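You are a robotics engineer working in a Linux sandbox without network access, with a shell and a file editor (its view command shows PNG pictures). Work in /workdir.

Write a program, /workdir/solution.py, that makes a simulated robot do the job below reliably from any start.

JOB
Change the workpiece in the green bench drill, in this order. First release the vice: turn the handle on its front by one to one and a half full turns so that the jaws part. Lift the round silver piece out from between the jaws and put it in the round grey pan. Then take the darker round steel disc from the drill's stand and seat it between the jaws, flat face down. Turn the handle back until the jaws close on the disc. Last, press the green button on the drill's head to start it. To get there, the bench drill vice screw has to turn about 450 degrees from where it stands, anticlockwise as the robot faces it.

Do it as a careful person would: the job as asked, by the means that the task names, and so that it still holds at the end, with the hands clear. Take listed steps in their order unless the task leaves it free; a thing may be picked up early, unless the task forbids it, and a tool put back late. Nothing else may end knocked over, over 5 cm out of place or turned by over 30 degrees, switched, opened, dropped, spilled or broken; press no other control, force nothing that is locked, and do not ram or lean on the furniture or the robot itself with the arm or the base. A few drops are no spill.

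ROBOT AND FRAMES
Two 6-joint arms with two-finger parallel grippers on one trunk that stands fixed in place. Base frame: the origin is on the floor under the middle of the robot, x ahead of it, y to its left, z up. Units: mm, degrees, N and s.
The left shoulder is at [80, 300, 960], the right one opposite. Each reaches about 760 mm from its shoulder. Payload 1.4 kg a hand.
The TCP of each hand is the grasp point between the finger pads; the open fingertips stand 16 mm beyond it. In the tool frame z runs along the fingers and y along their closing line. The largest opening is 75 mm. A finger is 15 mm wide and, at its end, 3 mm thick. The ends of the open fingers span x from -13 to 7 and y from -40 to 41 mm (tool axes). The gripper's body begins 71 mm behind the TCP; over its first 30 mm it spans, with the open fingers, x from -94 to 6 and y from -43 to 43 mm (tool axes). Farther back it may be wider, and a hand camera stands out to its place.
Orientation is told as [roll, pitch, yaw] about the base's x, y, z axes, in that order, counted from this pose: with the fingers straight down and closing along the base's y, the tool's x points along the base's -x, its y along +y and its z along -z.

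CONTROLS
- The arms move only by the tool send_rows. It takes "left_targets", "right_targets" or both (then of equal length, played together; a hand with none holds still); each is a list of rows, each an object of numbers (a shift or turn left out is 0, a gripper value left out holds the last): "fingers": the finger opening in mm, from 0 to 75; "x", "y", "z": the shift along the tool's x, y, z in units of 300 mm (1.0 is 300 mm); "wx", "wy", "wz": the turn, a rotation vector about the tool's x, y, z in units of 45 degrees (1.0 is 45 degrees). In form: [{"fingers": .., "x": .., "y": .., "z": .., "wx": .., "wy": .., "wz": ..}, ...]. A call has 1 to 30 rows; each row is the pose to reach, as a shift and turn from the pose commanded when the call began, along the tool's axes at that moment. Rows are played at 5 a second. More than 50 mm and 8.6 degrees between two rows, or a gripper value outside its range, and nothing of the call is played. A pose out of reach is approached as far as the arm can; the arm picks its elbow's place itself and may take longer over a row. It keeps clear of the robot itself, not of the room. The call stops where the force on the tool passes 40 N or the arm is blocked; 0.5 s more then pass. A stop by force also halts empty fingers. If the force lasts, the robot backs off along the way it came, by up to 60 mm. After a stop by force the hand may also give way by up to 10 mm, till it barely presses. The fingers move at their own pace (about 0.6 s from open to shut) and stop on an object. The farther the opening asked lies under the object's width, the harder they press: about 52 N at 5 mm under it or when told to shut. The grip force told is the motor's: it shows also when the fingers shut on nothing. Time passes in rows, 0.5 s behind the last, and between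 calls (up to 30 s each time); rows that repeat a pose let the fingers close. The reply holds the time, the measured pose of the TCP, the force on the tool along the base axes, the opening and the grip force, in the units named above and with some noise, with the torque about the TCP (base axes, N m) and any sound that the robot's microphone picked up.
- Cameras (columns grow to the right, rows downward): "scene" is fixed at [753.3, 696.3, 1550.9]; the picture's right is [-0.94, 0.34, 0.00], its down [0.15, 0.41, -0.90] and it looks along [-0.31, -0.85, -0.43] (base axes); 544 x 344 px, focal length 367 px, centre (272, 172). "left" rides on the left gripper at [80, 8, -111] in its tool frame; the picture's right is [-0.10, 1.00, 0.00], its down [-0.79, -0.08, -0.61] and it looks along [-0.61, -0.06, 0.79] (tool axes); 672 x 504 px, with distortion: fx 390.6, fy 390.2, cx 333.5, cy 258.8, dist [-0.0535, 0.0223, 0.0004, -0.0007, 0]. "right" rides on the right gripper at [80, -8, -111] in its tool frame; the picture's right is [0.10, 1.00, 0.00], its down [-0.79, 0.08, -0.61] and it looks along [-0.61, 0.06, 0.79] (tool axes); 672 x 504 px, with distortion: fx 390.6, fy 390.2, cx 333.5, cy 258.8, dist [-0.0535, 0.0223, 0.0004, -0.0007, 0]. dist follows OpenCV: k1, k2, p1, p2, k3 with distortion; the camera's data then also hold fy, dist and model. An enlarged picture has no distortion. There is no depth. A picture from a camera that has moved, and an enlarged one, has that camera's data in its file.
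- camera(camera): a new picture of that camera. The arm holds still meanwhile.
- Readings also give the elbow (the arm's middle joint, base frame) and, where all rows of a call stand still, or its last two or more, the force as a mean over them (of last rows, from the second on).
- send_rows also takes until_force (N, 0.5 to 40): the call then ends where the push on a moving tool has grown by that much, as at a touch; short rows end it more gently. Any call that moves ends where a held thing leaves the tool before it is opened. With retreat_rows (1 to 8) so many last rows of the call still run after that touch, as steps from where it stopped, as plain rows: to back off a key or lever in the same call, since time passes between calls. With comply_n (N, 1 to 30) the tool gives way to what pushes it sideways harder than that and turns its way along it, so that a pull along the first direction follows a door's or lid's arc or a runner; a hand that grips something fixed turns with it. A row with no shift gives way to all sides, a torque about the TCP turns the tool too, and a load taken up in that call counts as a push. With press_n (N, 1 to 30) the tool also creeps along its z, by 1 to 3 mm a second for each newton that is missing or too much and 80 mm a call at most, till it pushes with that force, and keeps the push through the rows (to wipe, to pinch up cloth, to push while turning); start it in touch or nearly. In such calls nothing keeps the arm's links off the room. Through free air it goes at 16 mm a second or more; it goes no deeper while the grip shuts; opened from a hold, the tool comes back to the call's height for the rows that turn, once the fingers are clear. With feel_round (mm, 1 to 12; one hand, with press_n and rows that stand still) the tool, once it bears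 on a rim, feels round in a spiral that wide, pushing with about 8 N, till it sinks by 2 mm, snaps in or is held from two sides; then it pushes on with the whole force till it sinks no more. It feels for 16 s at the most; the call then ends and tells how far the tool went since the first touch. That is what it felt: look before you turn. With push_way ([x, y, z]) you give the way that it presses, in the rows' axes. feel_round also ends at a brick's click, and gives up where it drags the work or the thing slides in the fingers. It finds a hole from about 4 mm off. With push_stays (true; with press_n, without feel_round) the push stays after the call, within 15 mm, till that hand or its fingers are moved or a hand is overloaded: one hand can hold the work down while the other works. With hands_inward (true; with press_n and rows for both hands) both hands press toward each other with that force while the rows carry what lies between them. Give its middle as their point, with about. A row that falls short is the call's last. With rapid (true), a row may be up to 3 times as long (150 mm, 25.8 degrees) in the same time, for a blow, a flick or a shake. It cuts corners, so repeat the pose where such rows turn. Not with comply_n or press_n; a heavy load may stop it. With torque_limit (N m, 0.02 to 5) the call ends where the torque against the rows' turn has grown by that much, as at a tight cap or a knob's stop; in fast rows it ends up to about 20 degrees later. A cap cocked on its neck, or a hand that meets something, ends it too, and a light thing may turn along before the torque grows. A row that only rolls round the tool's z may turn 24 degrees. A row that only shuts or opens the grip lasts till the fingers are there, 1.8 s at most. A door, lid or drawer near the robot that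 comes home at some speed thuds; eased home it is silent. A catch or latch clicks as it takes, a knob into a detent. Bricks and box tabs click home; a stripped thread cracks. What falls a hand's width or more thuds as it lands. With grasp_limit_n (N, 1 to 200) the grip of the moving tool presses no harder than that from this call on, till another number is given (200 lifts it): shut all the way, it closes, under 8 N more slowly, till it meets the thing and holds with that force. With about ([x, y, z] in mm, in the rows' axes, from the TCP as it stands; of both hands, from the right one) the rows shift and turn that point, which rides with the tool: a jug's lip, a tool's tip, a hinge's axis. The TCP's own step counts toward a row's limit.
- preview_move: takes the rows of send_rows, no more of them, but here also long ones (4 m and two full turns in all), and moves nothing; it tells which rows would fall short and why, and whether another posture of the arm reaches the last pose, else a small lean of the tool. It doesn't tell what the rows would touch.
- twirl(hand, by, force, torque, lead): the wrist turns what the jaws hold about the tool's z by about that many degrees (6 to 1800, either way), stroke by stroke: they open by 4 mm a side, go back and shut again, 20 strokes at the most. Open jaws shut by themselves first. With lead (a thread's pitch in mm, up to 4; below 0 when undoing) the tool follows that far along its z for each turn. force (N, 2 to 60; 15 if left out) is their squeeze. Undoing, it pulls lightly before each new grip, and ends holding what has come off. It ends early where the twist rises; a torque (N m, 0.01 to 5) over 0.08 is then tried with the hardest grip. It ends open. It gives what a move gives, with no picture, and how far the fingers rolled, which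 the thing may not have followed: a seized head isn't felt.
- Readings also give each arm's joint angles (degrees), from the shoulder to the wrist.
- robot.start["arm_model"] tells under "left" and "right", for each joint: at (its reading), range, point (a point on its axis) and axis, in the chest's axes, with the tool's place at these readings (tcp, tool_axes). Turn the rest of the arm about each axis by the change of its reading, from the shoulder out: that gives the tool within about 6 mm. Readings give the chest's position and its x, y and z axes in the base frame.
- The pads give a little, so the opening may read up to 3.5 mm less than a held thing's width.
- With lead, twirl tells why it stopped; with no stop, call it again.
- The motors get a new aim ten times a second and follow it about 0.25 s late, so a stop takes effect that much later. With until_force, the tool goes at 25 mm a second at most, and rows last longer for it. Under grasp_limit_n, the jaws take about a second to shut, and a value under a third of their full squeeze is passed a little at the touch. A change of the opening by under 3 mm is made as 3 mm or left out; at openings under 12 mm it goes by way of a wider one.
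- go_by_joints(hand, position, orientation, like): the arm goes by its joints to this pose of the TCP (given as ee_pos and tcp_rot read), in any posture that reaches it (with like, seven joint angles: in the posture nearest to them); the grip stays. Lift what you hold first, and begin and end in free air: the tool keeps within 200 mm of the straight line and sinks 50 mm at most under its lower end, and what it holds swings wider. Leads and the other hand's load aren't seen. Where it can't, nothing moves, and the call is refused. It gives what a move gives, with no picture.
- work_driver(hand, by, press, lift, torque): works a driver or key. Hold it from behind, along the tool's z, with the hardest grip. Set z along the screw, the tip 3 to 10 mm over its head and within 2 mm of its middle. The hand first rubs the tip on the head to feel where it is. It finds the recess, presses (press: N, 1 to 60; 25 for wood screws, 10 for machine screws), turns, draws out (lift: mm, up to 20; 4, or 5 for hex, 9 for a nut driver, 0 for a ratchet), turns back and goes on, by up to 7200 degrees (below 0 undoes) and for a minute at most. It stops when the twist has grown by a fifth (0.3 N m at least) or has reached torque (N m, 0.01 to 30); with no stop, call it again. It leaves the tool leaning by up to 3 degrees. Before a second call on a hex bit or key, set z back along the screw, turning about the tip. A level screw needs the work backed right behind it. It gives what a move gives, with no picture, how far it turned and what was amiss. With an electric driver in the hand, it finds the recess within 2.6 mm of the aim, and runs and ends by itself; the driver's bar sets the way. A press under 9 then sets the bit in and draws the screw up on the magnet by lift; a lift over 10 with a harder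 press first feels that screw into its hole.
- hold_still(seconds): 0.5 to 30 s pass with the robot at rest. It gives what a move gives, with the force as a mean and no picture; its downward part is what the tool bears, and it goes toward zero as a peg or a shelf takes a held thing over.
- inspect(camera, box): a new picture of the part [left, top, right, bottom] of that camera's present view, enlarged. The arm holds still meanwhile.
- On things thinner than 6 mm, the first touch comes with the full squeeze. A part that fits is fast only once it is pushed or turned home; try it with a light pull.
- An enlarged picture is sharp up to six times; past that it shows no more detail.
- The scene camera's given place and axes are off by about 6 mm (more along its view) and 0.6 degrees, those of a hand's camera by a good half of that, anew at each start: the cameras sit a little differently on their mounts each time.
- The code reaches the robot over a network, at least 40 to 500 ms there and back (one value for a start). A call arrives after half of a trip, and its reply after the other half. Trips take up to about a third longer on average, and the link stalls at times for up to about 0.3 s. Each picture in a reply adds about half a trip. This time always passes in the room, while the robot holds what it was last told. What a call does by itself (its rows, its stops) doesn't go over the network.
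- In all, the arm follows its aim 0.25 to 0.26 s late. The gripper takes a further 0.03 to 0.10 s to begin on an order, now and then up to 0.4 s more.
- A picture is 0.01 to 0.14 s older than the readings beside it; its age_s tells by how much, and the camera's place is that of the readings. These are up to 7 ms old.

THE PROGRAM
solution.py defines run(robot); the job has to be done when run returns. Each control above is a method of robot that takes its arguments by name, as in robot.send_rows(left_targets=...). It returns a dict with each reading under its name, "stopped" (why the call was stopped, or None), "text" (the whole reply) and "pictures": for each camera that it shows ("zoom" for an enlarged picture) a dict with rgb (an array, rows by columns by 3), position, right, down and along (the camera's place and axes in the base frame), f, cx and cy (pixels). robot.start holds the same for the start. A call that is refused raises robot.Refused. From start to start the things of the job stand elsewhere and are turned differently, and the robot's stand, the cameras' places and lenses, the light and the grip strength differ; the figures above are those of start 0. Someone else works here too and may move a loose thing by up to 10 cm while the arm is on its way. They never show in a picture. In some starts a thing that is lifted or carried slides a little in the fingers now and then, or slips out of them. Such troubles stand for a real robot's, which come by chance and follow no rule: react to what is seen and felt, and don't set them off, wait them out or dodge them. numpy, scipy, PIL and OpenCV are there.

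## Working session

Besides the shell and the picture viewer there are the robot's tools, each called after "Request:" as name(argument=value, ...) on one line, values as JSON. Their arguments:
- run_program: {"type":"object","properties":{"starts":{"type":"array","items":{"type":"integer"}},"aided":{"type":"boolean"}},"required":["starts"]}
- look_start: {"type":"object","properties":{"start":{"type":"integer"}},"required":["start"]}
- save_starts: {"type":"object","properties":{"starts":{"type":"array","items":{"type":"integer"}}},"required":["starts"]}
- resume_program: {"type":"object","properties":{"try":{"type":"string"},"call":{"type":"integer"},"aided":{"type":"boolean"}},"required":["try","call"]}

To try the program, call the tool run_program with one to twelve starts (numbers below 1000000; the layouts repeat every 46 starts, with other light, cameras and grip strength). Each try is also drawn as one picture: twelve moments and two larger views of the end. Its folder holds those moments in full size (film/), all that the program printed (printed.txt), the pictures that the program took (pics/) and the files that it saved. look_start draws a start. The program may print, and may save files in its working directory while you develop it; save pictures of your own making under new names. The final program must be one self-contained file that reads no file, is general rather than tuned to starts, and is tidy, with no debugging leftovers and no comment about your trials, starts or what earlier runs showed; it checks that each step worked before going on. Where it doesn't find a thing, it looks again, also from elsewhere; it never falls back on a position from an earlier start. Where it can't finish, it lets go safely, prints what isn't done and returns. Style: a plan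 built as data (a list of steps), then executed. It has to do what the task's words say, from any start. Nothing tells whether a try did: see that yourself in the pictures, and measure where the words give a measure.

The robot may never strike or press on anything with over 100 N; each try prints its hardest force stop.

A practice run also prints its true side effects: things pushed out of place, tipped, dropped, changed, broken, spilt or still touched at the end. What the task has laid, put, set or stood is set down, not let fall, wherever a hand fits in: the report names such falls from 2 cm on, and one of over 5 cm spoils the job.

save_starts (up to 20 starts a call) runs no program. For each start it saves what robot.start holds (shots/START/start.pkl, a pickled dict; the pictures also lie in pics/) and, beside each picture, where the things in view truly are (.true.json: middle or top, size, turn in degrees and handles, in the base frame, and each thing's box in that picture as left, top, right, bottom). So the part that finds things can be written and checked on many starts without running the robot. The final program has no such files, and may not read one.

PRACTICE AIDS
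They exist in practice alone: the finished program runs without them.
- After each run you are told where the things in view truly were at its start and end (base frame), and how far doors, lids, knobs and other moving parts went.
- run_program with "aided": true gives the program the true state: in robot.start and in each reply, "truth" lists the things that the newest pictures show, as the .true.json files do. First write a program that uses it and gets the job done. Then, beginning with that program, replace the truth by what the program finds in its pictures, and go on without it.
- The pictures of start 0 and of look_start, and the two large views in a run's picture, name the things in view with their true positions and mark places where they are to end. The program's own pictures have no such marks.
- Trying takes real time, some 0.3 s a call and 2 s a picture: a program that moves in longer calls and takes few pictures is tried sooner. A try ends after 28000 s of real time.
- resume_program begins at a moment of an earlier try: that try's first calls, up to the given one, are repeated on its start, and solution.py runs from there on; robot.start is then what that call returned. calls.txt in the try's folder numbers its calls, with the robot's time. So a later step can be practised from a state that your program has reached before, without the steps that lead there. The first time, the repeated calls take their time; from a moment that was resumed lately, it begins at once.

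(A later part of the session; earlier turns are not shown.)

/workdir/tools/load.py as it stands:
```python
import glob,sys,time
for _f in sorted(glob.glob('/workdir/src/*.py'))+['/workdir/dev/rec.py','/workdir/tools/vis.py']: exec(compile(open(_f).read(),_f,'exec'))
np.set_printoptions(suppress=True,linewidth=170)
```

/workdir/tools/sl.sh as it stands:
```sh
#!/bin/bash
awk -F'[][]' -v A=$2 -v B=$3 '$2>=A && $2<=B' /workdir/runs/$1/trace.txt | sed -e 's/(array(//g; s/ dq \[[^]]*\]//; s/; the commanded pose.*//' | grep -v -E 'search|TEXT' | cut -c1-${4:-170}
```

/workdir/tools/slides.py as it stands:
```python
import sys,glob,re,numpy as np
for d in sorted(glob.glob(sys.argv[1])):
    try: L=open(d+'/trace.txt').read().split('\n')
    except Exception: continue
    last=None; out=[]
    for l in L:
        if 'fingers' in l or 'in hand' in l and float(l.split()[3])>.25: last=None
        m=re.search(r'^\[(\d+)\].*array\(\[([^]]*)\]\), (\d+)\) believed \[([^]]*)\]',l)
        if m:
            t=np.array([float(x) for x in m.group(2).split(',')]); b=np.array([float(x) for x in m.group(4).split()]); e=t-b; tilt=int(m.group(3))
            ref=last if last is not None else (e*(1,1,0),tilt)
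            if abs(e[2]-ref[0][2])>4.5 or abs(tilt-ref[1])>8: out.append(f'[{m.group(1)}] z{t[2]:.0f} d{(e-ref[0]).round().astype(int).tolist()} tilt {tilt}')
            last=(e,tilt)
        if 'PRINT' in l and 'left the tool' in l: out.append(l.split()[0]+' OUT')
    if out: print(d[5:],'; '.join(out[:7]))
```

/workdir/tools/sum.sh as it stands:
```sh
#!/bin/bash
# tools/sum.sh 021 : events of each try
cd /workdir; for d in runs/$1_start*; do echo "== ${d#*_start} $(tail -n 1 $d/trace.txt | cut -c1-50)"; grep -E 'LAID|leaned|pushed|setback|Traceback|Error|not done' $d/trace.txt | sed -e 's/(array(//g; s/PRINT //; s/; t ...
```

Request:
run_program(starts=[157,97,155,154,163,164,178,183,177,168,169,111], aided=true)

```text
start 157: the program ran to its end; ended at 491 s after 259 calls; force stops 0; side effects: none; picture: runs/027_start157/film.png
truly, at the start (base frame, mm): bench drill vice screw middle [572.0, 47.0, 908.0], turned to 450.0 degrees (shut -2700.0, open 4095.0); aluminium billet middle [777.0, -28.0, 924.0], turned -180.0 degrees; drip pan top [574.0, -21.0, 774.0], turned -94.0 degrees; steel billet middle [458.0, 82.0, 780.0], turned 155.0 degrees; bench drill vice top [776.0, -27.0, 910.0], turned -110.0 degrees; bench drill start button middle [733.0, 12.0, 1240.0], slid to -0.0 (shut 0.0, open 4.0); drip pan middle [574.0, -21.0, 790.0], turned -94.0 degrees; bench drill vice jaw middle [686.0, 5.0, 908.0], slid to 5.0 (shut -30.0, open 46.0)
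truly, at the end (base frame, mm): bench drill vice screw middle [573.0, 48.0, 905.0], turned to 711.6 degrees (shut -2700.0, open 4095.0); aluminium billet middle [577.0, -17.0, 788.0], turned -150.0 degrees; drip pan top [574.0, -21.0, 774.0], turned -94.0 degrees; steel billet middle [779.0, -29.0, 920.0], turned 166.0 degrees; bench drill vice top [776.0, -27.0, 910.0], turned -110.0 degrees; bench drill start button middle [733.0, 12.0, 1240.0], slid to -0.0 (shut 0.0, open 4.0); drip pan middle [574.0, -21.0, 790.0], turned -94.0 degrees; bench drill vice jaw middle [688.0, 4.0, 908.0], slid to 7.9 (shut -30.0, open 46.0)
truly, parts that move: bench drill vice screw turns from -2700 (shut) to 4095 (open) degrees: 450 at the start, 1.5 to 711.7 on the way, 711.6 at the end; bench drill start button slides from 0 (shut) to 4 (open) mm: -0 at the start, -0 to 3 on the way, -0 at the end; bench drill vice jaw slides from -30 (shut) to 46 (open) mm: 5 at the start, 0 to 7.9 on the way, 7.9 at the end; bench drill spindle turns from 0 (shut) to 360 (open) degrees: 0 at the start, 0 to 45883.6 on the way, 45883.6 at the end; bench drill quill slides from 0 (shut) to 85 (open) mm: -0 at the start, -0 to -0 on the way, 0 at the end; bench drill feed lever turns from 0 (shut) to 140 (open) degrees: -0 at the start, -0 to -0 on the way, -0 at the end; bench drill stop button slides from 0 (shut) to 4 (open) mm: -0 at the start, -0 to -0 on the way, -0 at the end

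start 97: the program ran to its end; ended at 548 s after 277 calls; force stops 0; side effects: none; picture: runs/027_start97/film.png
truly, at the start (base frame, mm): bench drill vice screw middle [472.0, 47.0, 908.0], turned to 450.0 degrees (shut -2700.0, open 4095.0); aluminium billet middle [677.0, -28.0, 924.0], turned -180.0 degrees; drip pan top [472.0, -69.0, 774.0], turned -39.0 degrees; steel billet middle [463.0, 70.0, 780.0], turned 135.0 degrees; bench drill vice top [676.0, -27.0, 910.0], turned -110.0 degrees; bench drill start button middle [633.0, 12.0, 1240.0], slid to -0.0 (shut 0.0, open 4.0); drip pan middle [472.0, -69.0, 790.0], turned -39.0 degrees; bench drill vice jaw middle [586.0, 5.0, 908.0], slid to 5.0 (shut -30.0, open 46.0); bench drill spindle middle [679.0, -29.0, 1093.0], turned to 0.0 degrees (shut 0.0, open 360.0)
truly, at the end (base frame, mm): bench drill vice screw middle [473.0, 48.0, 905.0], turned to 713.1 degrees (shut -2700.0, open 4095.0); aluminium billet middle [475.0, -67.0, 788.0], turned -165.0 degrees; drip pan top [472.0, -69.0, 774.0], turned -39.0 degrees; steel billet middle [680.0, -28.0, 920.0], turned 121.0 degrees; bench drill vice top [676.0, -27.0, 910.0], turned -110.0 degrees; bench drill start button middle [633.0, 12.0, 1240.0], slid to -0.0 (shut 0.0, open 4.0); drip pan middle [472.0, -69.0, 790.0], turned -39.0 degrees; bench drill vice jaw middle [588.0, 4.0, 908.0], slid to 7.9 (shut -30.0, open 46.0); bench drill spindle middle [679.0, -29.0, 1093.0], turned to 75149.3 degrees (shut 0.0, open 360.0)
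truly, parts that move: bench drill vice screw turns from -2700 (shut) to 4095 (open) degrees: 450 at the start, -3.7 to 713.1 on the way, 713.1 at the end; bench drill start button slides from 0 (shut) to 4 (open) mm: -0 at the start, -0 to 2.5 on the way, -0 at the end; bench drill vice jaw slides from -30 (shut) to 46 (open) mm: 5 at the start, -0 to 7.9 on the way, 7.9 at the end; bench drill spindle turns from 0 (shut) to 360 (open) degrees: 0 at the start, 0 to 75149.3 on the way, 75149.3 at the end; bench drill stop button slides from 0 (shut) to 4 (open) mm: -0 at the start, -0 to -0 on the way, -0 at the end; bench drill quill slides from 0 (shut) to 85 (open) mm: -0 at the start, -0 to -0 on the way, 0 at the end; bench drill feed lever turns from 0 (shut) to 140 (open) degrees: -0 at the start, -0 to -0 on the way, -0 at the end

start 155: the program ran to its end; ended at 541 s after 275 calls; force stops 0; side effects: none; picture: runs/027_start155/film.png
truly, at the start (base frame, mm): bench drill vice screw middle [603.0, -78.0, 908.0], turned to 450.0 degrees (shut -2700.0, open 4095.0); aluminium billet middle [678.0, 127.0, 924.0], turned -90.0 degrees; drip pan top [695.0, -160.0, 774.0], turned -31.0 degrees; steel billet middle [547.0, -23.0, 780.0], turned -38.0 degrees; bench drill vice top [677.0, 126.0, 910.0], turned -20.0 degrees; bench drill start button middle [638.0, 83.0, 1240.0], slid to -0.0 (shut 0.0, open 4.0); drip pan middle [695.0, -160.0, 790.0], turned -31.0 degrees; bench drill vice jaw middle [645.0, 36.0, 908.0], slid to 5.0 (shut -30.0, open 46.0); bench drill spindle middle [679.0, 129.0, 1093.0], turned to 0.0 degrees (shut 0.0, open 360.0); bench drill quill middle [679.0, 129.0, 1175.0], slid to -0.0 (shut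 0.0, open 85.0)
truly, at the end (base frame, mm): bench drill vice screw middle [602.0, -77.0, 905.0], turned to 712.8 degrees (shut -2700.0, open 4095.0); aluminium billet middle [697.0, -160.0, 788.0], turned -75.0 degrees; drip pan top [695.0, -160.0, 774.0], turned -31.0 degrees; steel billet middle [680.0, 129.0, 920.0], turned 7.0 degrees; bench drill vice top [677.0, 126.0, 910.0], turned -20.0 degrees; bench drill start button middle [638.0, 83.0, 1240.0], slid to -0.0 (shut 0.0, open 4.0); drip pan middle [695.0, -160.0, 790.0], turned -31.0 degrees; bench drill vice jaw middle [646.0, 38.0, 908.0], slid to 7.9 (shut -30.0, open 46.0); bench drill spindle middle [679.0, 129.0, 1093.0], turned to 88219.7 degrees (shut 0.0, open 360.0); bench drill quill middle [679.0, 129.0, 1175.0], slid to 0.0 (shut 0.0, open 85.0)
truly, parts that move: bench drill vice screw turns from -2700 (shut) to 4095 (open) degrees: 450 at the start, -0.8 to 712.9 on the way, 712.8 at the end; bench drill start button slides from 0 (shut) to 4 (open) mm: -0 at the start, -0 to 2.7 on the way, -0 at the end; bench drill vice jaw slides from -30 (shut) to 46 (open) mm: 5 at the start, 0 to 7.9 on the way, 7.9 at the end; bench drill spindle turns from 0 (shut) to 360 (open) degrees: 0 at the start, 0 to 88219.7 on the way, 88219.7 at the end; bench drill quill slides from 0 (shut) to 85 (open) mm: -0 at the start, -0 to -0 on the way, 0 at the end; bench drill stop button slides from 0 (shut) to 4 (open) mm: -0 at the start, -0 to -0 on the way, -0 at the end; bench drill feed lever turns from 0 (shut) to 140 (open) degrees: -0 at the start, -0 to -0 on the way, -0 at the end

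start 154: the program ran to its end; ended at 483 s after 260 calls; force stops 0; side effects: none; picture: runs/027_start154/film.png
truly, at the start (base frame, mm): bench drill vice screw middle [572.0, -3.0, 908.0], turned to 450.0 degrees (shut -2700.0, open 4095.0); aluminium billet middle [777.0, -78.0, 924.0], turned -180.0 degrees; drip pan top [490.0, -99.0, 774.0], turned -42.0 degrees; steel billet middle [486.0, 96.0, 780.0], turned 103.0 degrees; bench drill vice top [776.0, -77.0, 910.0], turned -110.0 degrees; bench drill start button middle [733.0, -38.0, 1240.0], slid to -0.0 (shut 0.0, open 4.0); drip pan middle [490.0, -99.0, 790.0], turned -42.0 degrees; bench drill vice jaw middle [686.0, -45.0, 908.0], slid to 5.0 (shut -30.0, open 46.0)
truly, at the end (base frame, mm): bench drill vice screw middle [573.0, -2.0, 905.0], turned to 712.0 degrees (shut -2700.0, open 4095.0); aluminium billet middle [500.0, -99.0, 788.0], turned 165.0 degrees; drip pan top [490.0, -99.0, 774.0], turned -42.0 degrees; steel billet middle [779.0, -80.0, 920.0], turned 107.0 degrees; bench drill vice top [776.0, -77.0, 910.0], turned -110.0 degrees; bench drill start button middle [733.0, -38.0, 1240.0], slid to -0.0 (shut 0.0, open 4.0); drip pan middle [490.0, -99.0, 790.0], turned -42.0 degrees; bench drill vice jaw middle [688.0, -46.0, 908.0], slid to 7.9 (shut -30.0, open 46.0)
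truly, parts that move: bench drill vice screw turns from -2700 (shut) to 4095 (open) degrees: 450 at the start, -2.9 to 712 on the way, 712 at the end; bench drill start button slides from 0 (shut) to 4 (open) mm: -0 at the start, -0 to 3.3 on the way, -0 at the end; bench drill vice jaw slides from -30 (shut) to 46 (open) mm: 5 at the start, -0 to 7.9 on the way, 7.9 at the end; bench drill spindle turns from 0 (shut) to 360 (open) degrees: 0 at the start, 0 to 37584.4 on the way, 37584.4 at the end; bench drill stop button slides from 0 (shut) to 4 (open) mm: -0 at the start, -0 to -0 on the way, -0 at the end; bench drill quill slides from 0 (shut) to 85 (open) mm: -0 at the start, -0 to -0 on the way, 0 at the end; bench drill feed lever turns from 0 (shut) to 140 (open) degrees: -0 at the start, -0 to -0 on the way, -0 at the end

start 163: the program ran to its end; ended at 460 s after 249 calls; force stops 0; side effects: none; picture: runs/027_start163/film.png
truly, at the start (base frame, mm): bench drill vice screw middle [572.0, -3.0, 908.0], turned to 450.0 degrees (shut -2700.0, open 4095.0); aluminium billet middle [777.0, -78.0, 924.0], turned -180.0 degrees; drip pan top [506.0, -107.0, 774.0], turned 36.0 degrees; steel billet middle [486.0, 83.0, 780.0], turned 2.0 degrees; bench drill vice top [776.0, -77.0, 910.0], turned -110.0 degrees; bench drill start button middle [733.0, -38.0, 1240.0], slid to -0.0 (shut 0.0, open 4.0); drip pan middle [506.0, -107.0, 790.0], turned 36.0 degrees; bench drill vice jaw middle [686.0, -45.0, 908.0], slid to 5.0 (shut -30.0, open 46.0)
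truly, at the end (base frame, mm): bench drill vice screw middle [573.0, -2.0, 905.0], turned to 713.0 degrees (shut -2700.0, open 4095.0); aluminium billet middle [513.0, -102.0, 788.0], turned -164.0 degrees; drip pan top [506.0, -107.0, 774.0], turned 36.0 degrees; steel billet middle [779.0, -78.0, 920.0], turned 6.0 degrees; bench drill vice top [776.0, -77.0, 910.0], turned -110.0 degrees; bench drill start button middle [733.0, -38.0, 1240.0], slid to -0.0 (shut 0.0, open 4.0); drip pan middle [506.0, -107.0, 790.0], turned 36.0 degrees; bench drill vice jaw middle [688.0, -46.0, 908.0], slid to 7.9 (shut -30.0, open 46.0)
truly, parts that move: bench drill vice screw turns from -2700 (shut) to 4095 (open) degrees: 450 at the start, -3.3 to 713 on the way, 713 at the end; bench drill start button slides from 0 (shut) to 4 (open) mm: -0 at the start, -0 to 2.5 on the way, -0 at the end; bench drill vice jaw slides from -30 (shut) to 46 (open) mm: 5 at the start, -0 to 7.9 on the way, 7.9 at the end; bench drill spindle turns from 0 (shut) to 360 (open) degrees: 0 at the start, 0 to 36895.6 on the way, 36895.6 at the end; bench drill quill slides from 0 (shut) to 85 (open) mm: -0 at the start, -0 to -0 on the way, 0 at the end; bench drill feed lever turns from 0 (shut) to 140 (open) degrees: -0 at the start, -0 to -0 on the way, -0 at the end; bench drill stop button slides from 0 (shut) to 4 (open) mm: -0 at the start, -0 to -0 on the way, -0 at the end

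start 164: the program ran to its end; ended at 544 s after 264 calls; force stops 0; side effects: none; picture: runs/027_start164/film.png
truly, at the start (base frame, mm): bench drill vice screw middle [572.0, -3.0, 908.0], turned to 450.0 degrees (shut -2700.0, open 4095.0); aluminium billet middle [777.0, -78.0, 924.0], turned -180.0 degrees; drip pan top [514.0, -129.0, 774.0], turned 48.0 degrees; steel billet middle [471.0, 112.0, 780.0], turned -161.0 degrees; bench drill vice top [776.0, -77.0, 910.0], turned -110.0 degrees; bench drill start button middle [733.0, -38.0, 1240.0], slid to -0.0 (shut 0.0, open 4.0); drip pan middle [514.0, -129.0, 790.0], turned 48.0 degrees; bench drill vice jaw middle [686.0, -45.0, 908.0], slid to 5.0 (shut -30.0, open 46.0)
truly, at the end (base frame, mm): bench drill vice screw middle [573.0, -2.0, 905.0], turned to 712.2 degrees (shut -2700.0, open 4095.0); aluminium billet middle [526.0, -124.0, 788.0], turned -180.0 degrees; drip pan top [514.0, -129.0, 774.0], turned 47.0 degrees; steel billet middle [780.0, -78.0, 920.0], turned -139.0 degrees; bench drill vice top [776.0, -77.0, 910.0], turned -110.0 degrees; bench drill start button middle [733.0, -38.0, 1240.0], slid to -0.0 (shut 0.0, open 4.0); drip pan middle [514.0, -129.0, 790.0], turned 47.0 degrees; bench drill vice jaw middle [688.0, -46.0, 908.0], slid to 7.9 (shut -30.0, open 46.0)
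truly, parts that move: bench drill vice screw turns from -2700 (shut) to 4095 (open) degrees: 450 at the start, -1.2 to 712.3 on the way, 712.2 at the end; bench drill start button slides from 0 (shut) to 4 (open) mm: -0 at the start, -0 to 3.6 on the way, -0 at the end; bench drill vice jaw slides from -30 (shut) to 46 (open) mm: 5 at the start, 0 to 7.9 on the way, 7.9 at the end; bench drill spindle turns from 0 (shut) to 360 (open) degrees: 0 at the start, 0 to 44321.2 on the way, 44321.2 at the end; bench drill stop button slides from 0 (shut) to 4 (open) mm: -0 at the start, -0 to -0 on the way, -0 at the end; bench drill feed lever turns from 0 (shut) to 140 (open) degrees: -0 at the start, -0 to -0 on the way, -0 at the end; bench drill quill slides from 0 (shut) to 85 (open) mm: -0 at the start, -0 to -0 on the way, 0 at the end

start 178: the program ran to its end; ended at 551 s after 268 calls; force stops 0; side effects: none; picture: runs/027_start178/film.png
truly, at the start (base frame, mm): bench drill vice screw middle [572.0, -3.0, 908.0], turned to 450.0 degrees (shut -2700.0, open 4095.0); aluminium billet middle [777.0, -78.0, 924.0], turned -180.0 degrees; drip pan top [496.0, -119.0, 774.0], turned -68.0 degrees; steel billet middle [501.0, 11.0, 780.0], turned -27.0 degrees; bench drill vice top [776.0, -77.0, 910.0], turned -110.0 degrees; bench drill start button middle [733.0, -38.0, 1240.0], slid to -0.0 (shut 0.0, open 4.0); drip pan middle [496.0, -119.0, 790.0], turned -68.0 degrees; bench drill vice jaw middle [686.0, -45.0, 908.0], slid to 5.0 (shut -30.0, open 46.0)
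truly, at the end (base frame, mm): bench drill vice screw middle [573.0, -2.0, 905.0], turned to 712.7 degrees (shut -2700.0, open 4095.0); aluminium billet middle [508.0, -115.0, 788.0], turned 150.0 degrees; drip pan top [496.0, -119.0, 774.0], turned -68.0 degrees; steel billet middle [779.0, -81.0, 920.0], turned -13.0 degrees; bench drill vice top [776.0, -77.0, 910.0], turned -110.0 degrees; bench drill start button middle [733.0, -38.0, 1240.0], slid to -0.0 (shut 0.0, open 4.0); drip pan middle [496.0, -119.0, 790.0], turned -68.0 degrees; bench drill vice jaw middle [688.0, -46.0, 908.0], slid to 7.9 (shut -30.0, open 46.0)
truly, parts that move: bench drill vice screw turns from -2700 (shut) to 4095 (open) degrees: 450 at the start, 1.1 to 712.7 on the way, 712.7 at the end; bench drill start button slides from 0 (shut) to 4 (open) mm: -0 at the start, -0 to 2.5 on the way, -0 at the end; bench drill vice jaw slides from -30 (shut) to 46 (open) mm: 5 at the start, 0 to 7.9 on the way, 7.9 at the end; bench drill spindle turns from 0 (shut) to 360 (open) degrees: 0 at the start, 0 to 53174.9 on the way, 53174.9 at the end; bench drill stop button slides from 0 (shut) to 4 (open) mm: -0 at the start, -0 to -0 on the way, -0 at the end; bench drill quill slides from 0 (shut) to 85 (open) mm: -0 at the start, -0 to -0 on the way, 0 at the end; bench drill feed lever turns from 0 (shut) to 140 (open) degrees: -0 at the start, -0 to -0 on the way, -0 at the end

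start 183: the program ran to its end; ended at 504 s after 267 calls; force stops 0; side effects: none; picture: runs/027_start183/film.png
truly, at the start (base frame, mm): bench drill vice screw middle [572.0, -3.0, 908.0], turned to 450.0 degrees (shut -2700.0, open 4095.0); aluminium billet middle [777.0, -78.0, 924.0], turned -180.0 degrees; drip pan top [514.0, -121.0, 774.0], turned 7.0 degrees; steel billet middle [451.0, 33.0, 780.0], turned -81.0 degrees; bench drill vice top [776.0, -77.0, 910.0], turned -110.0 degrees; bench drill start button middle [733.0, -38.0, 1240.0], slid to -0.0 (shut 0.0, open 4.0); drip pan middle [514.0, -121.0, 790.0], turned 7.0 degrees; bench drill vice jaw middle [686.0, -45.0, 908.0], slid to 5.0 (shut -30.0, open 46.0)
truly, at the end (base frame, mm): bench drill vice screw middle [573.0, -2.0, 905.0], turned to 711.8 degrees (shut -2700.0, open 4095.0); aluminium billet middle [526.0, -117.0, 788.0], turned -178.0 degrees; drip pan top [514.0, -121.0, 774.0], turned 7.0 degrees; steel billet middle [778.0, -81.0, 920.0], turned -36.0 degrees; bench drill vice top [776.0, -77.0, 910.0], turned -110.0 degrees; bench drill start button middle [733.0, -38.0, 1240.0], slid to -0.0 (shut 0.0, open 4.0); drip pan middle [514.0, -121.0, 790.0], turned 7.0 degrees; bench drill vice jaw middle [688.0, -46.0, 908.0], slid to 7.9 (shut -30.0, open 46.0)
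truly, parts that move: bench drill vice screw turns from -2700 (shut) to 4095 (open) degrees: 450 at the start, -3.7 to 711.8 on the way, 711.8 at the end; bench drill start button slides from 0 (shut) to 4 (open) mm: -0 at the start, -0 to 3.4 on the way, -0 at the end; bench drill vice jaw slides from -30 (shut) to 46 (open) mm: 5 at the start, -0 to 7.9 on the way, 7.9 at the end; bench drill spindle turns from 0 (shut) to 360 (open) degrees: 0 at the start, 0 to 39684.4 on the way, 39684.4 at the end; bench drill stop button slides from 0 (shut) to 4 (open) mm: -0 at the start, -0 to -0 on the way, -0 at the end; bench drill quill slides from 0 (shut) to 85 (open) mm: -0 at the start, -0 to -0 on the way, 0 at the end; bench drill feed lever turns from 0 (shut) to 140 (open) degrees: -0 at the start, -0 to -0 on the way, -0 at the end

start 177: the program ran to its end; ended at 524 s after 258 calls; force stops 0; side effects: none; picture: runs/027_start177/film.png
truly, at the start (base frame, mm): bench drill vice screw middle [579.0, -18.0, 908.0], turned to 450.0 degrees (shut -2700.0, open 4095.0); aluminium billet middle [671.0, -216.0, 924.0], turned 135.0 degrees; drip pan top [527.0, -80.0, 774.0], turned -49.0 degrees; steel billet middle [615.0, 129.0, 780.0], turned -86.0 degrees; bench drill vice top [670.0, -214.0, 910.0], turned -155.0 degrees; bench drill start button middle [668.0, -156.0, 1240.0], slid to -0.0 (shut 0.0, open 4.0); drip pan middle [527.0, -80.0, 790.0], turned -49.0 degrees; bench drill vice jaw middle [630.0, -128.0, 908.0], slid to 5.0 (shut -30.0, open 46.0); bench drill spindle middle [672.0, -218.0, 1093.0], turned to 0.0 degrees (shut 0.0, open 360.0); bench drill quill middle [672.0, -218.0, 1175.0], slid to -0.0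 (shut 0.0, open 85.0); bench drill feed lever middle [584.0, -255.0, 1283.0], turned to -0.0 degrees (shut 0.0, open 140.0)
truly, at the end (base frame, mm): bench drill vice screw middle [580.0, -17.0, 905.0], turned to 711.0 degrees (shut -2700.0, open 4095.0); aluminium billet middle [532.0, -78.0, 788.0], turned 165.0 degrees; drip pan top [527.0, -80.0, 774.0], turned -49.0 degrees; steel billet middle [671.0, -218.0, 920.0], turned -10.0 degrees; bench drill vice top [670.0, -214.0, 910.0], turned -155.0 degrees; bench drill start button middle [668.0, -156.0, 1240.0], slid to -0.0 (shut 0.0, open 4.0); drip pan middle [527.0, -80.0, 790.0], turned -49.0 degrees; bench drill vice jaw middle [631.0, -130.0, 908.0], slid to 7.9 (shut -30.0, open 46.0); bench drill spindle middle [672.0, -218.0, 1093.0], turned to 89950.1 degrees (shut 0.0, open 360.0); bench drill quill middle [672.0, -218.0, 1175.0], slid to 0.0 (shut 0.0, open 85.0); bench drill stop button middle [627.0, -175.0, 1240.0], slid to -0.0 (shut 0.0, open 4.0); bench drill feed lever middle [584.0, -255.0, 1283.0], turned to -0.0 degrees (shut 0.0, open 140.0)
truly, parts that move: bench drill vice screw turns from -2700 (shut) to 4095 (open) degrees: 450 at the start, -4.7 to 711 on the way, 711 at the end; bench drill start button slides from 0 (shut) to 4 (open) mm: -0 at the start, -0 to 2.7 on the way, -0 at the end; bench drill vice jaw slides from -30 (shut) to 46 (open) mm: 5 at the start, -0.1 to 7.9 on the way, 7.9 at the end; bench drill spindle turns from 0 (shut) to 360 (open) degrees: 0 at the start, 0 to 89950.1 on the way, 89950.1 at the end; bench drill quill slides from 0 (shut) to 85 (open) mm: -0 at the start, -0 to -0 on the way, 0 at the end; bench drill feed lever turns from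 0 (shut) to 140 (open) degrees: -0 at the start, -0 to -0 on the way, -0 at the end; bench drill stop button slides from 0 (shut) to 4 (open) mm: -0 at the start, -0 to -0 on the way, -0 at the end

start 168: the program ran to its end; ended at 646 s after 354 calls; force stops 0; side effects: none; picture: runs/027_start168/film.png
truly, at the start (base frame, mm): bench drill vice screw middle [553.0, -28.0, 908.0], turned to 450.0 degrees (shut -2700.0, open 4095.0); aluminium billet middle [628.0, 177.0, 924.0], turned -90.0 degrees; drip pan top [620.0, -111.0, 774.0], turned 166.0 degrees; steel billet middle [496.0, 42.0, 780.0], turned -32.0 degrees; bench drill vice top [627.0, 176.0, 910.0], turned -20.0 degrees; bench drill start button middle [588.0, 133.0, 1240.0], slid to -0.0 (shut 0.0, open 4.0); bench drill vice jaw middle [595.0, 86.0, 908.0], slid to 5.0 (shut -30.0, open 46.0); drip pan middle [620.0, -111.0, 790.0], turned 166.0 degrees; bench drill spindle middle [629.0, 179.0, 1093.0], turned to 0.0 degrees (shut 0.0, open 360.0); bench drill quill middle [629.0, 179.0, 1175.0], slid to -0.0 (shut 0.0, open 85.0)
truly, at the end (base frame, mm): bench drill vice screw middle [552.0, -27.0, 905.0], turned to 712.7 degrees (shut -2700.0, open 4095.0); aluminium billet middle [622.0, -107.0, 788.0], turned -17.0 degrees; drip pan top [620.0, -111.0, 774.0], turned 166.0 degrees; steel billet middle [629.0, 179.0, 920.0], turned 9.0 degrees; bench drill vice top [627.0, 176.0, 910.0], turned -20.0 degrees; bench drill start button middle [588.0, 133.0, 1240.0], slid to -0.0 (shut 0.0, open 4.0); bench drill vice jaw middle [596.0, 88.0, 908.0], slid to 7.9 (shut -30.0, open 46.0); drip pan middle [620.0, -111.0, 790.0], turned 166.0 degrees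; bench drill spindle middle [629.0, 179.0, 1093.0], turned to 75065.3 degrees (shut 0.0, open 360.0); bench drill quill middle [629.0, 179.0, 1175.0], slid to 0.0 (shut 0.0, open 85.0)
truly, parts that move: bench drill vice screw turns from -2700 (shut) to 4095 (open) degrees: 450 at the start, 1.9 to 712.8 on the way, 712.7 at the end; bench drill start button slides from 0 (shut) to 4 (open) mm: -0 at the start, -0 to 2.5 on the way, -0 at the end; bench drill vice jaw slides from -30 (shut) to 46 (open) mm: 5 at the start, 0 to 7.9 on the way, 7.9 at the end; bench drill spindle turns from 0 (shut) to 360 (open) degrees: 0 at the start, 0 to 75065.3 on the way, 75065.3 at the end; bench drill quill slides from 0 (shut) to 85 (open) mm: -0 at the start, -0 to -0 on the way, 0 at the end; bench drill stop button slides from 0 (shut) to 4 (open) mm: -0 at the start, -0 to -0 on the way, -0 at the end; bench drill feed lever turns from 0 (shut) to 140 (open) degrees: -0 at the start, -0 to -0 on the way, -0 at the end

start 169: the program ran to its end; ended at 722 s after 344 calls; force stops 0; side effects: none; picture: runs/027_start169/film.png
truly, at the start (base frame, mm): bench drill vice screw middle [503.0, 22.0, 908.0], turned to 450.0 degrees (shut -2700.0, open 4095.0); aluminium billet middle [578.0, 227.0, 924.0], turned -90.0 degrees; drip pan top [608.0, -45.0, 774.0], turned -173.0 degrees; steel billet middle [442.0, 97.0, 780.0], turned 17.0 degrees; bench drill vice top [577.0, 226.0, 910.0], turned -20.0 degrees; bench drill start button middle [538.0, 183.0, 1240.0], slid to -0.0 (shut 0.0, open 4.0); bench drill vice jaw middle [545.0, 136.0, 908.0], slid to 5.0 (shut -30.0, open 46.0); bench drill spindle middle [579.0, 229.0, 1093.0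], turned to 0.0 degrees (shut 0.0, open 360.0); drip pan middle [608.0, -45.0, 790.0], turned -173.0 degrees; bench drill quill middle [579.0, 229.0, 1175.0], slid to -0.0 (shut 0.0, open 85.0); bench drill stop button middle [580.0, 167.0, 1240.0], slid to -0.0 (shut 0.0, open 4.0)
truly, at the end (base frame, mm): bench drill vice screw middle [502.0, 23.0, 905.0], turned to 712.5 degrees (shut -2700.0, open 4095.0); aluminium billet middle [622.0, -47.0, 788.0], turned -138.0 degrees; drip pan top [618.0, -57.0, 774.0], turned -168.0 degrees; steel billet middle [580.0, 229.0, 920.0], turned 22.0 degrees; bench drill vice top [577.0, 226.0, 910.0], turned -20.0 degrees; bench drill start button middle [538.0, 183.0, 1240.0], slid to -0.0 (shut 0.0, open 4.0); bench drill vice jaw middle [546.0, 138.0, 908.0], slid to 7.9 (shut -30.0, open 46.0); bench drill spindle middle [579.0, 229.0, 1093.0], turned to 66026.9 degrees (shut 0.0, open 360.0); drip pan middle [618.0, -57.0, 790.0], turned -168.0 degrees; bench drill quill middle [579.0, 229.0, 1175.0], slid to 0.0 (shut 0.0, open 85.0); bench drill stop button middle [580.0, 167.0, 1240.0], slid to -0.0 (shut 0.0, open 4.0)
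truly, parts that move: bench drill vice screw turns from -2700 (shut) to 4095 (open) degrees: 450 at the start, 1.2 to 712.6 on the way, 712.5 at the end; bench drill start button slides from 0 (shut) to 4 (open) mm: -0 at the start, -0 to 3.3 on the way, -0 at the end; bench drill vice jaw slides from -30 (shut) to 46 (open) mm: 5 at the start, 0 to 7.9 on the way, 7.9 at the end; bench drill spindle turns from 0 (shut) to 360 (open) degrees: 0 at the start, 0 to 66026.9 on the way, 66026.9 at the end; bench drill quill slides from 0 (shut) to 85 (open) mm: -0 at the start, -0 to -0 on the way, 0 at the end; bench drill stop button slides from 0 (shut) to 4 (open) mm: -0 at the start, -0 to -0 on the way, -0 at the end; bench drill feed lever turns from 0 (shut) to 140 (open) degrees: -0 at the start, -0 to -0 on the way, -0 at the end

start 111: the program ran to its end; ended at 508 s after 246 calls; force stops 0; side effects: none; picture: runs/027_start111/film.png
truly, at the start (base frame, mm): bench drill vice screw middle [572.0, 47.0, 908.0], turned to 450.0 degrees (shut -2700.0, open 4095.0); aluminium billet middle [777.0, -28.0, 924.0], turned -180.0 degrees; drip pan top [574.0, -21.0, 774.0], turned -94.0 degrees; steel billet middle [458.0, 82.0, 780.0], turned 155.0 degrees; bench drill vice top [776.0, -27.0, 910.0], turned -110.0 degrees; bench drill start button middle [733.0, 12.0, 1240.0], slid to -0.0 (shut 0.0, open 4.0); drip pan middle [574.0, -21.0, 790.0], turned -94.0 degrees; bench drill vice jaw middle [686.0, 5.0, 908.0], slid to 5.0 (shut -30.0, open 46.0)
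truly, at the end (base frame, mm): bench drill vice screw middle [573.0, 48.0, 905.0], turned to 713.8 degrees (shut -2700.0, open 4095.0); aluminium billet middle [577.0, -16.0, 788.0], turned -147.0 degrees; drip pan top [574.0, -21.0, 774.0], turned -94.0 degrees; steel billet middle [779.0, -29.0, 920.0], turned 160.0 degrees; bench drill vice top [776.0, -27.0, 910.0], turned -110.0 degrees; bench drill start button middle [733.0, 12.0, 1240.0], slid to -0.0 (shut 0.0, open 4.0); drip pan middle [574.0, -21.0, 790.0], turned -94.0 degrees; bench drill vice jaw middle [688.0, 4.0, 908.0], slid to 7.9 (shut -30.0, open 46.0)
truly, parts that move: bench drill vice screw turns from -2700 (shut) to 4095 (open) degrees: 450 at the start, -4.9 to 713.9 on the way, 713.8 at the end; bench drill start button slides from 0 (shut) to 4 (open) mm: -0 at the start, -0 to 2.8 on the way, -0 at the end; bench drill vice jaw slides from -30 (shut) to 46 (open) mm: 5 at the start, -0.1 to 7.9 on the way, 7.9 at the end; bench drill spindle turns from 0 (shut) to 360 (open) degrees: 0 at the start, 0 to 24463.6 on the way, 24463.6 at the end; bench drill stop button slides from 0 (shut) to 4 (open) mm: -0 at the start, -0 to -0 on the way, -0 at the end; bench drill quill slides from 0 (shut) to 85 (open) mm: -0 at the start, -0 to -0 on the way, 0 at the end; bench drill feed lever turns from 0 (shut) to 140 (open) degrees: -0 at the start, -0 to -0 on the way, -0 at the end
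```

```bash
cd /workdir; tools/sum.sh 027 | cut -c1-120; python3 tools/slides.py 'runs/027*' | cut -c1-200; cat v/mc1.txt
```

```text
== 111 [246] real time 1100.08 cpu 80.26
== 154 [260] real time 1100.29 cpu 89.5
== 155 [275] real time 1227.22 cpu 108.45
== 157 [259] real time 1048.52 cpu 79.8
== 163 [249] real time 1035.6 cpu 89.76
== 164 [264] real time 1213.53 cpu 90.93
== 168 [354] real time 1473.73 cpu 163.82
[112] setback: the right arm was stopped:  the held thing left the tool
[130] setback: the right arm was stopped:  the held thing left the tool
[208] setback: the left arm was stopped:  the held thing left the tool
== 169 [344] real time 1685.77 cpu 243.7
[100] setback: the right arm was stopped:  the held thing left the tool
[157] setback: the steel disc is out of reach
[185] setback: the steel disc is out of reach
== 177 [258] real time 1139.96 cpu 92.2
== 178 [268] real time 1169.23 cpu 87.99
== 183 [267] real time 1126.92 cpu 100.95
[88] setback: the silver piece is not seen where it was
== 97 [277] real time 1388.55 cpu 189.74
[129] pushed steel disc to [-298.1  -16.9  770. ] true [-292.5,  -15.7,  770. ]), 0)
027_start111 [76] z928 d[2, 2, -3] tilt 12
027_start157 [151] z960 d[-1, 2, 8] tilt 1; [152] z945 d[0, -2, -9] tilt 0
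027_start168 [112] OUT; [130] OUT; [151] z838 d[-2, 3, -5] tilt 2; [208] OUT
027_start169 [100] OUT; [128] z830 d[0, 0, -6] tilt 1
027_start183 [153] z958 d[-1, 3, 8] tilt 1; [154] z940 d[-1, 0, -8] tilt 0
027_start97 [103] z929 d[0, 0, -19] tilt 1; [108] z817 d[0, 0, -19] tilt 1
0 {'silve': 0, 'steel': 0} of 3 104 s
1 {'silve': 0, 'steel': 0} of 3 183 s
2 {'silve': 0, 'steel': 0} of 3 361 s
3 {'silve': 0, 'steel': 0} of 3 213 s
5 {'silve': 0, 'steel': 0} of 3 424 s
6 {'silve': 0, 'steel': 0} of 3 87 s
8 {'silve': 0, 'steel': 0} of 3 225 s
9 {'silve': 0, 'steel': 0} of 3 106 s
10 {'silve': 0, 'steel': 0} of 3 120 s
```

```bash
cd /workdir && tools/sl.sh 027_start97 102 122 150 | grep -v -E 'settle|evid' | sed -e 's/ F \[[^]]*\]//'; tools/sl.sh 027_start169 96 215 150 | grep -v -E 'settle|evid|follow|choose' | sed -e 's/ F \[[^]]*\]//; s/nudge \[[^]]*\]//'
```

```text
[102] fingers 0.0 -> 39.0 tool [-124.9    0.8  947.9]
[103]   follow 5 miss [ 0.2 -0.2  2.9] 38.7 [-120.6,    3.2,  929. ]), 1) believed [-121.     4.6  948.2]
[103] choose right [-180.8 -108.6  774. ] tuple
[104]   follow 11 miss [ 0.5 -1.7  0.3] 38.7 [-321.2,  -62.3,  928. ]), 0) believed [-323.5  -60.9  948.5]
[105]   follow 6 miss [-0.2 -2.9 -1.5] 38.7 [-320.9,  -63.3,  824. ]), 1) believed [-324.2  -62.2  843.4]
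[106]   follow 8 miss [ 0.1 -1.4 -1. ] 38.7 [-202.7, -151.2,  825. ]), 0) believed [-203.9 -150.8  844. ]
[107] look#19 right sup 0.48 195 nudge [ 0.6 -0.6  0.2  0.   0.2 -0.1] tool [-205.8 -155.9  864.4]
[107] in hand 0.39 59 [-6.5 -1.8 -5.8  0.2 -0.8 -0.1]
[107] in hand 0.24 72 [-0.8 -0.2 -0.5 -0.1  0.4  0.1]
[108]   follow 1 miss [-0.5  0.5  1. ] 38.7 [-203.1, -150.2,  817. ]), 1) believed [-204.3 -149.4  836.1]
[109]   follow 1 miss [1.5 1.1 1.8] 38.7 [-200.6, -148.3,  816. ]), 0) believed [-202.2 -148.   835. ]
[110]   follow 5 miss [-1.5 -4.1 -4.1] 38.7 [-179.1, -113.8,  797. ]), 1) believed [-181.7 -112.4  816.9]
[111] look#20 right sup 0.28 187 nudge [ 1.3  0.3  0.  -0.2  0.3  0.1] tool [-182.7 -118.2  836.1]
[111] in hand 0.35 59 [-6.5 -1.9 -6.3 -0.  -1.6  0. ]
[111] in hand 0.4 72 [-0.7 -0.1 -0.8  0.  -0.2 -0. ]
[112]   follow 6 miss [-2.8 -2.7 -3.4] 38.7 [-182.3, -110.7,  777. ]), 1) believed [-183.2 -111.2  777.6]
[113]   follow 1 miss [-1.7 -1.4 -2.3] 38.7 [-182.3, -110.7,  778. ]), 1) believed [-182.6 -110.3  778. ]
[114]   follow 2 miss [1.9 2.6 3.6] 38.7 [-179.2, -107.5,  775. ]), 0) believed [-180.5 -107.4  774.6]
[115]   follow 2 miss [2.4 3.2 7.2] 38.7 [-178.6, -106.2,  774. ]), 0) believed [-179.8 -106.6  773.3]
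[116] fingers 58.0 -> 57.9 tool [-182.6 -111.7  811.8]
[117]   follow 9 miss [2.5 2.2 2.5]
[117] choose right [ 25.2   6.  113.8  31.3  80.6 -12.1]
[118]   follow 3 miss [ 2.3 -2.5  5.3]
[119] look#21 right sup 0.47 284 nudge [ 0.1 -0.7  1.   0.  -0.1 -0.2] tool [-239.7 -195.6  929.5]
[119] located silver piece [-179.7 -106.9  774. ] None true [-178.6, -106.2,  774. ]), 0)
[119] PRINT done: put the silver piece in the pan
[119] choose right [ 36.9  23.6  94.2  34.4  76.8 -19.6]
[120]   follow 4 miss [-0.2 -0.5  2.1]
[121] look#22 right sup 0.47 199 nudge [0.4 0.5 0.4 0.  0.1 0.1] tool [-265.6  -80.8  911.8]
[121] located steel disc [-237.5   18.1  770. ] None true [-236.8,   18.4,  770. ]), 0)
[121] choose left list [-298.1  -16.9  770. ]
[122]   follow 11 miss [ 2.3  1.3 -0.1]
[98] fingers 0.0 -> 39.2 tool [-128.     2.6  948.9]
[100] PRINT setback: the right arm was stopped: stopped in row 7 (right hand): the held thing left the tool
[102] fingers 58.0 -> 57.8 tool [-247.2  -11.1  971.8]
[105] look#19 right sup 0.4 315  tool [-328.6  -43.   930.8]
[105] located pan [-250.7 -130.1  770. ] None true [-249.5, -130.9,  770. ]), 0)
[109] look#20 right sup 0.34 184  tool [-315.5 -107.4  892. ]
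[109] located silver piece [-263.1 -158.1  774. ] None true [-268.8, -165.6,  774. ]), 0)
[111] look#21 right sup 0.35 25  tool [-278.7 -104.8  845.3]
[115] look#22 right sup 0.0 0  tool [-275.4 -160.1  846.9]
[122] fingers 0.0 -> 39.2 tool [-274.3 -162.4  794.5]
[127] look#23 right sup 0.25 215  tool [-289.8 -107.5  873.1]
[127] in hand 0.28 65 [-2.9 -0.8 -1.6  0.2  3.2 -0.2]
[127] in hand 0.11 65 [-9.2  0.4 -9.8  0.  -1.3 -0. ]
[132] look#24 right sup 0.28 210  tool [-259.5 -128.   834.4]
[132] in hand 0.26 64 [-0.1 -0.1  0.3  0.  -0.1 -0. ]
[132] in hand 0.18 67 [-11.5  -0.1 -11.4   0.   -1.9  -0. ]
[136] fingers 58.0 -> 58.1 tool [-255.8 -127.5  790.4]
[139] look#25 right sup 0.36 266  tool [-328.   -56.7  926.9]
[139] located silver piece [-247.3 -134.4  774. ] None true [-244.6, -135.5,  774. ]), 0)
[139] PRINT done: put the silver piece in the pan
[141] look#26 right sup 0.41 287  tool [-226.5  121.3  938.7]
[145] look#27 right sup 0.27 92  tool [-347.7   25.9  897.5]
[147] look#28 right sup 0.33 170  tool [-386.7  -74.2  953.2]
[150] look#29 left sup 0.36 374  tool [-192.5  193.1  954.9]
[153] look#30 right sup 0.37 354  tool [-321.8  -10.7  954.7]
[155] look#31 right sup 0.41 354  tool [-278.8   23.5  953.2]
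[157] look#32 right sup 0.42 351  tool [-280.5   24.   952.6]
[157] located steel disc [-215.6 -102.4  774. ] 131.56 true [-170.8,   82.9,  770. ]), 0)
[157] PRINT setback: the steel disc is out of reach
[160] look#33 right sup 0.34 218  tool [-313.9  -61.1  922.6]
[162] look#34 right sup 0.4 169  tool [-201.   120.7  894. ]
[166] look#35 right sup 0.44 261  tool [-317.3    0.1  955.2]
[168] look#36 right sup 0.33 271  tool [-425.2  -99.5  926.3]
[170] look#37 right sup 0.32 327  tool [-297.9  -53.2  922. ]
[173] look#38 left sup 0.35 159  tool [-191.6  -19.8  993.7]
[176] look#39 right sup 0.39 338  tool [-322.7  -33.   954.2]
[178] look#40 right sup 0.31 183  tool [-261.4 -138.7  880.3]
[180] look#41 right sup 0.32 289  tool [-469.    95.   931.9]
[183] look#42 left sup 0.41 661  tool [ -43.2  151.5 1067.7]
[185] look#43 left sup 0.36 351  tool [-192.2  192.1  953.3]
[185] located steel disc [-214.3 -102.3  774. ] 129.28 true [-170.8,   82.9,  770. ]), 0)
[185] PRINT setback: the steel disc is out of reach
[189] look#44 right sup 0.35 219  tool [-312.2  -55.9  911.8]
[193] look#45 left sup 0.36 191  tool [-159.   127.6  895.5]
[193] located steel disc [-170.    84.4  770. ] None true [-170.8,   82.9,  770. ]), 0)
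[195] look#46 left sup 0.36 402  tool [-171.2  172.9  866. ]
[197] look#47 left sup 0.44 53  tool [-169.3   89.5  799.4]
[199] fingers 0.0 -> 39.2 tool [-171.    90.7  788.7]
[206] look#48 left sup 0.42 540  tool [-142.2   62.9  994.7]
[206] in hand 0.56 59 [-0.9  0.4 -0.4 -0.2  1.7  0.2]
[206] in hand 0.55 59 [-9.1  0.4 -7.1 -0.2  1.7  0.2]
[209] look#49 left sup 0.4 435  tool [-123.5    7.9  956.7]
[209] in hand 0.51 60 [ 0.4  0.   0.2 -0.2 -1.5  0.2]
[209] in hand 0.51 60 [-8.7  0.  -6.8 -0.2 -1.6  0.2]
[213] fingers 58.0 -> 58.3 tool [-121.9    5.1  942.3]
```

```bash
cd /workdir && export OMP_NUM_THREADS=1; grep -E 'search steel|evidence|located steel' runs/027_start169/trace.txt | awk -F'[][]' '$2<=157' | sed -e 's/ true.*//' | awk '!s[$0]++' | cut -c1-130 | head -60; python3 tools/looks.py 027_start169 26 29 27 32 -n
```

```text
[1] search steel disc [(0.65, [-166.2, 86.6, 770.0], None), (0.58, [-164.9, 86.4, 770.0], None)]
[107] evidence 1 0.67 [-263.1 -158.1  774. ] None
[107] evidence 1 0.33 [-261.6 -157.3  774. ] 134.06
[107] evidence 1 0.22 [-249.5 -153.3  774. ] 20.08
[107] evidence 1 0.14 [-307.4   35.9  770. ] None
[109] evidence 2 1.32 [-263.1 -158.1  774. ] None
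[109] evidence 2 0.35 [-261.6 -157.3  774. ] 134.06
[109] evidence 2 0.12 [-249.5 -153.3  774. ] 20.08
[109] evidence 2 0.14 [-307.4   35.9  770. ] None
[109] evidence 2 1.3 [-263.4 -158.4  774. ] None
[109] evidence 2 0.03 [-253.5 -181.8  774. ] 138.29
[141] search steel disc [(0.01, [-171.4, 85.1, 770.0], None), (0.0, [-170.8, 85.2, 770.0], None)]
[141] search steel disc [(0.2, [-62.1, -256.8, 770.0], None), (0.18, [-216.6, -113.8, 774.0], 135)]
[141] search steel disc [(0.2, [-62.1, -256.8, 770.0], None)]
[141] evidence 1 0.05 [ -62.1 -256.8  770. ] None
[141] search steel disc [(0.2, [-216.4, -113.8, 774.0], 136), (0.18, [-216.2, -112.4, 774.0], 137)]
[141] evidence 1 0.07 [-216.4 -113.8  774. ] 135.96
[143] search steel disc [(0.29, [-311.7, 3.9, 770.0], 123), (0.23, [-291.5, 41.7, 770.0], None)]
[143] search steel disc [(0.22, [-311.8, 4.0, 770.0], 125)]
[143] evidence 2 0.13 [-311.8    4.   770. ] 124.89
[143] search steel disc [(0.23, [-291.5, 41.7, 770.0], None)]
[143] evidence 2 0.08 [-291.5   41.7  770. ] None
[143] search steel disc [(0.01, [-171.4, 85.1, 770.0], None), (0.0, [-170.8, 85.2, 770.0], None)]
[143] evidence 2 -0.18 [-171.4   85.1  770. ] None
[145] search steel disc [(-0.0, [-304.8, -35.1, 770.0], None), (-0.0, [-292.1, -30.0, 770.0], None)]
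[145] search steel disc [(0.22, [-311.8, 4.0, 770.0], 125)]
[145] search steel disc [(0.0, [-312.2, 10.3, 770.0], 126), (0.0, [-316.3, -0.7, 770.0], 121)]
[145] evidence 3 -0.02 [-311.8    4.   770. ] 124.89
[145] search steel disc [(0.23, [-291.5, 41.7, 770.0], None)]
[145] search steel disc [(-0.0, [-295.7, 47.2, 770.0], None), (-0.0, [-284.7, 40.8, 770.0], None)]
[145] evidence 3 -0.07 [-291.5   41.7  770. ] None
[145] search steel disc [(0.01, [-171.4, 85.1, 770.0], None), (0.0, [-170.8, 85.2, 770.0], None)]
[145] search steel disc [(0.21, [-171.1, 84.6, 770.0], None), (0.19, [-170.5, 84.6, 770.0], None)]
[145] evidence 3 -0.04 [-171.1   84.6  770. ] None
[145] search steel disc [(-0.0, [-312.6, -32.4, 770.0], None), (-0.0, [-300.4, -41.2, 770.0], None)]
[145] search steel disc [(0.0, [-301.0, -41.4, 770.0], None), (0.0, [-310.4, -37.8, 770.0], None)]
[145] evidence 3 -0.3 [-304.8  -35.1  770. ] None
[145] search steel disc [(-0.0, [-293.4, -25.8, 770.0], None), (-0.0, [-289.5, -37.3, 770.0], None)]
[145] search steel disc [(-0.0, [-289.7, -24.2, 770.0], None), (-0.0, [-295.0, -34.3, 770.0], None)]
[145] evidence 3 -0.33 [-292.1  -30.   770. ] None
[147] search steel disc [(0.27, [-172.4, 85.2, 770.0], None), (0.18, [-168.7, 84.2, 770.0], None)]
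[147] search steel disc [(0.27, [-9.8, -247.2, 770.0], None), (0.27, [-172.4, 85.2, 770.0], None)]
[147] search steel disc [(0.0, [-15.2, -243.5, 770.0], None), (-0.04, [-11.2, -255.4, 770.0], None)]
[147] search steel disc [(0.3, [-8.9, -248.8, 770.0], None)]
[147] evidence 4 -0.03 [  -8.9 -248.8  770. ] None
[147] search steel disc [(0.01, [-171.4, 85.1, 770.0], None)]
[147] search steel disc [(0.22, [-171.1, 84.4, 770.0], None)]
[147] search steel disc [(0.27, [-172.4, 85.2, 770.0], None)]
[147] evidence 4 0.07 [-172.4   85.2  770. ] None
[147] search steel disc [(0.0, [-172.2, 42.0, 928.0], 137)]
[147] search steel disc [(0.18, [-168.4, 42.6, 928.0], 156)]
[147] evidence 4 -0.06 [-168.4   42.6  928. ] 155.66
[147] search steel disc [(0.11, [-260.7, -90.2, 774.0], 140), (0.07, [-271.7, -97.2, 774.0], 137)]
[147] search steel disc [(0.03, [-257.5, -92.4, 774.0], 133), (-0.13, [-272.7, -96.6, 774.0], 131)]
[147] search steel disc [(0.22, [-264.1, -98.2, 774.0], 132)]
[147] evidence 4 -0.06 [-264.1  -98.2  774. ] 132.25
[150] search steel disc [(0.09, [-169.8, 83.8, 770.0], None), (-0.0, [-154.8, 81.8, 770.0], None)]
[150] search steel disc [(0.25, [-210.0, -116.9, 774.0], 102), (0.25, [-9.7, -9.9, 910.0], None)]
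[150] search steel disc [(0.16, [-212.7, -120.8, 774.0], 96), (0.1, [-213.5, -105.6, 774.0], 107)]
[150] search steel disc [(0.23, [-212.9, -127.6, 774.0], 102), (0.1, [-214.2, -112.2, 774.0], 101)]
```

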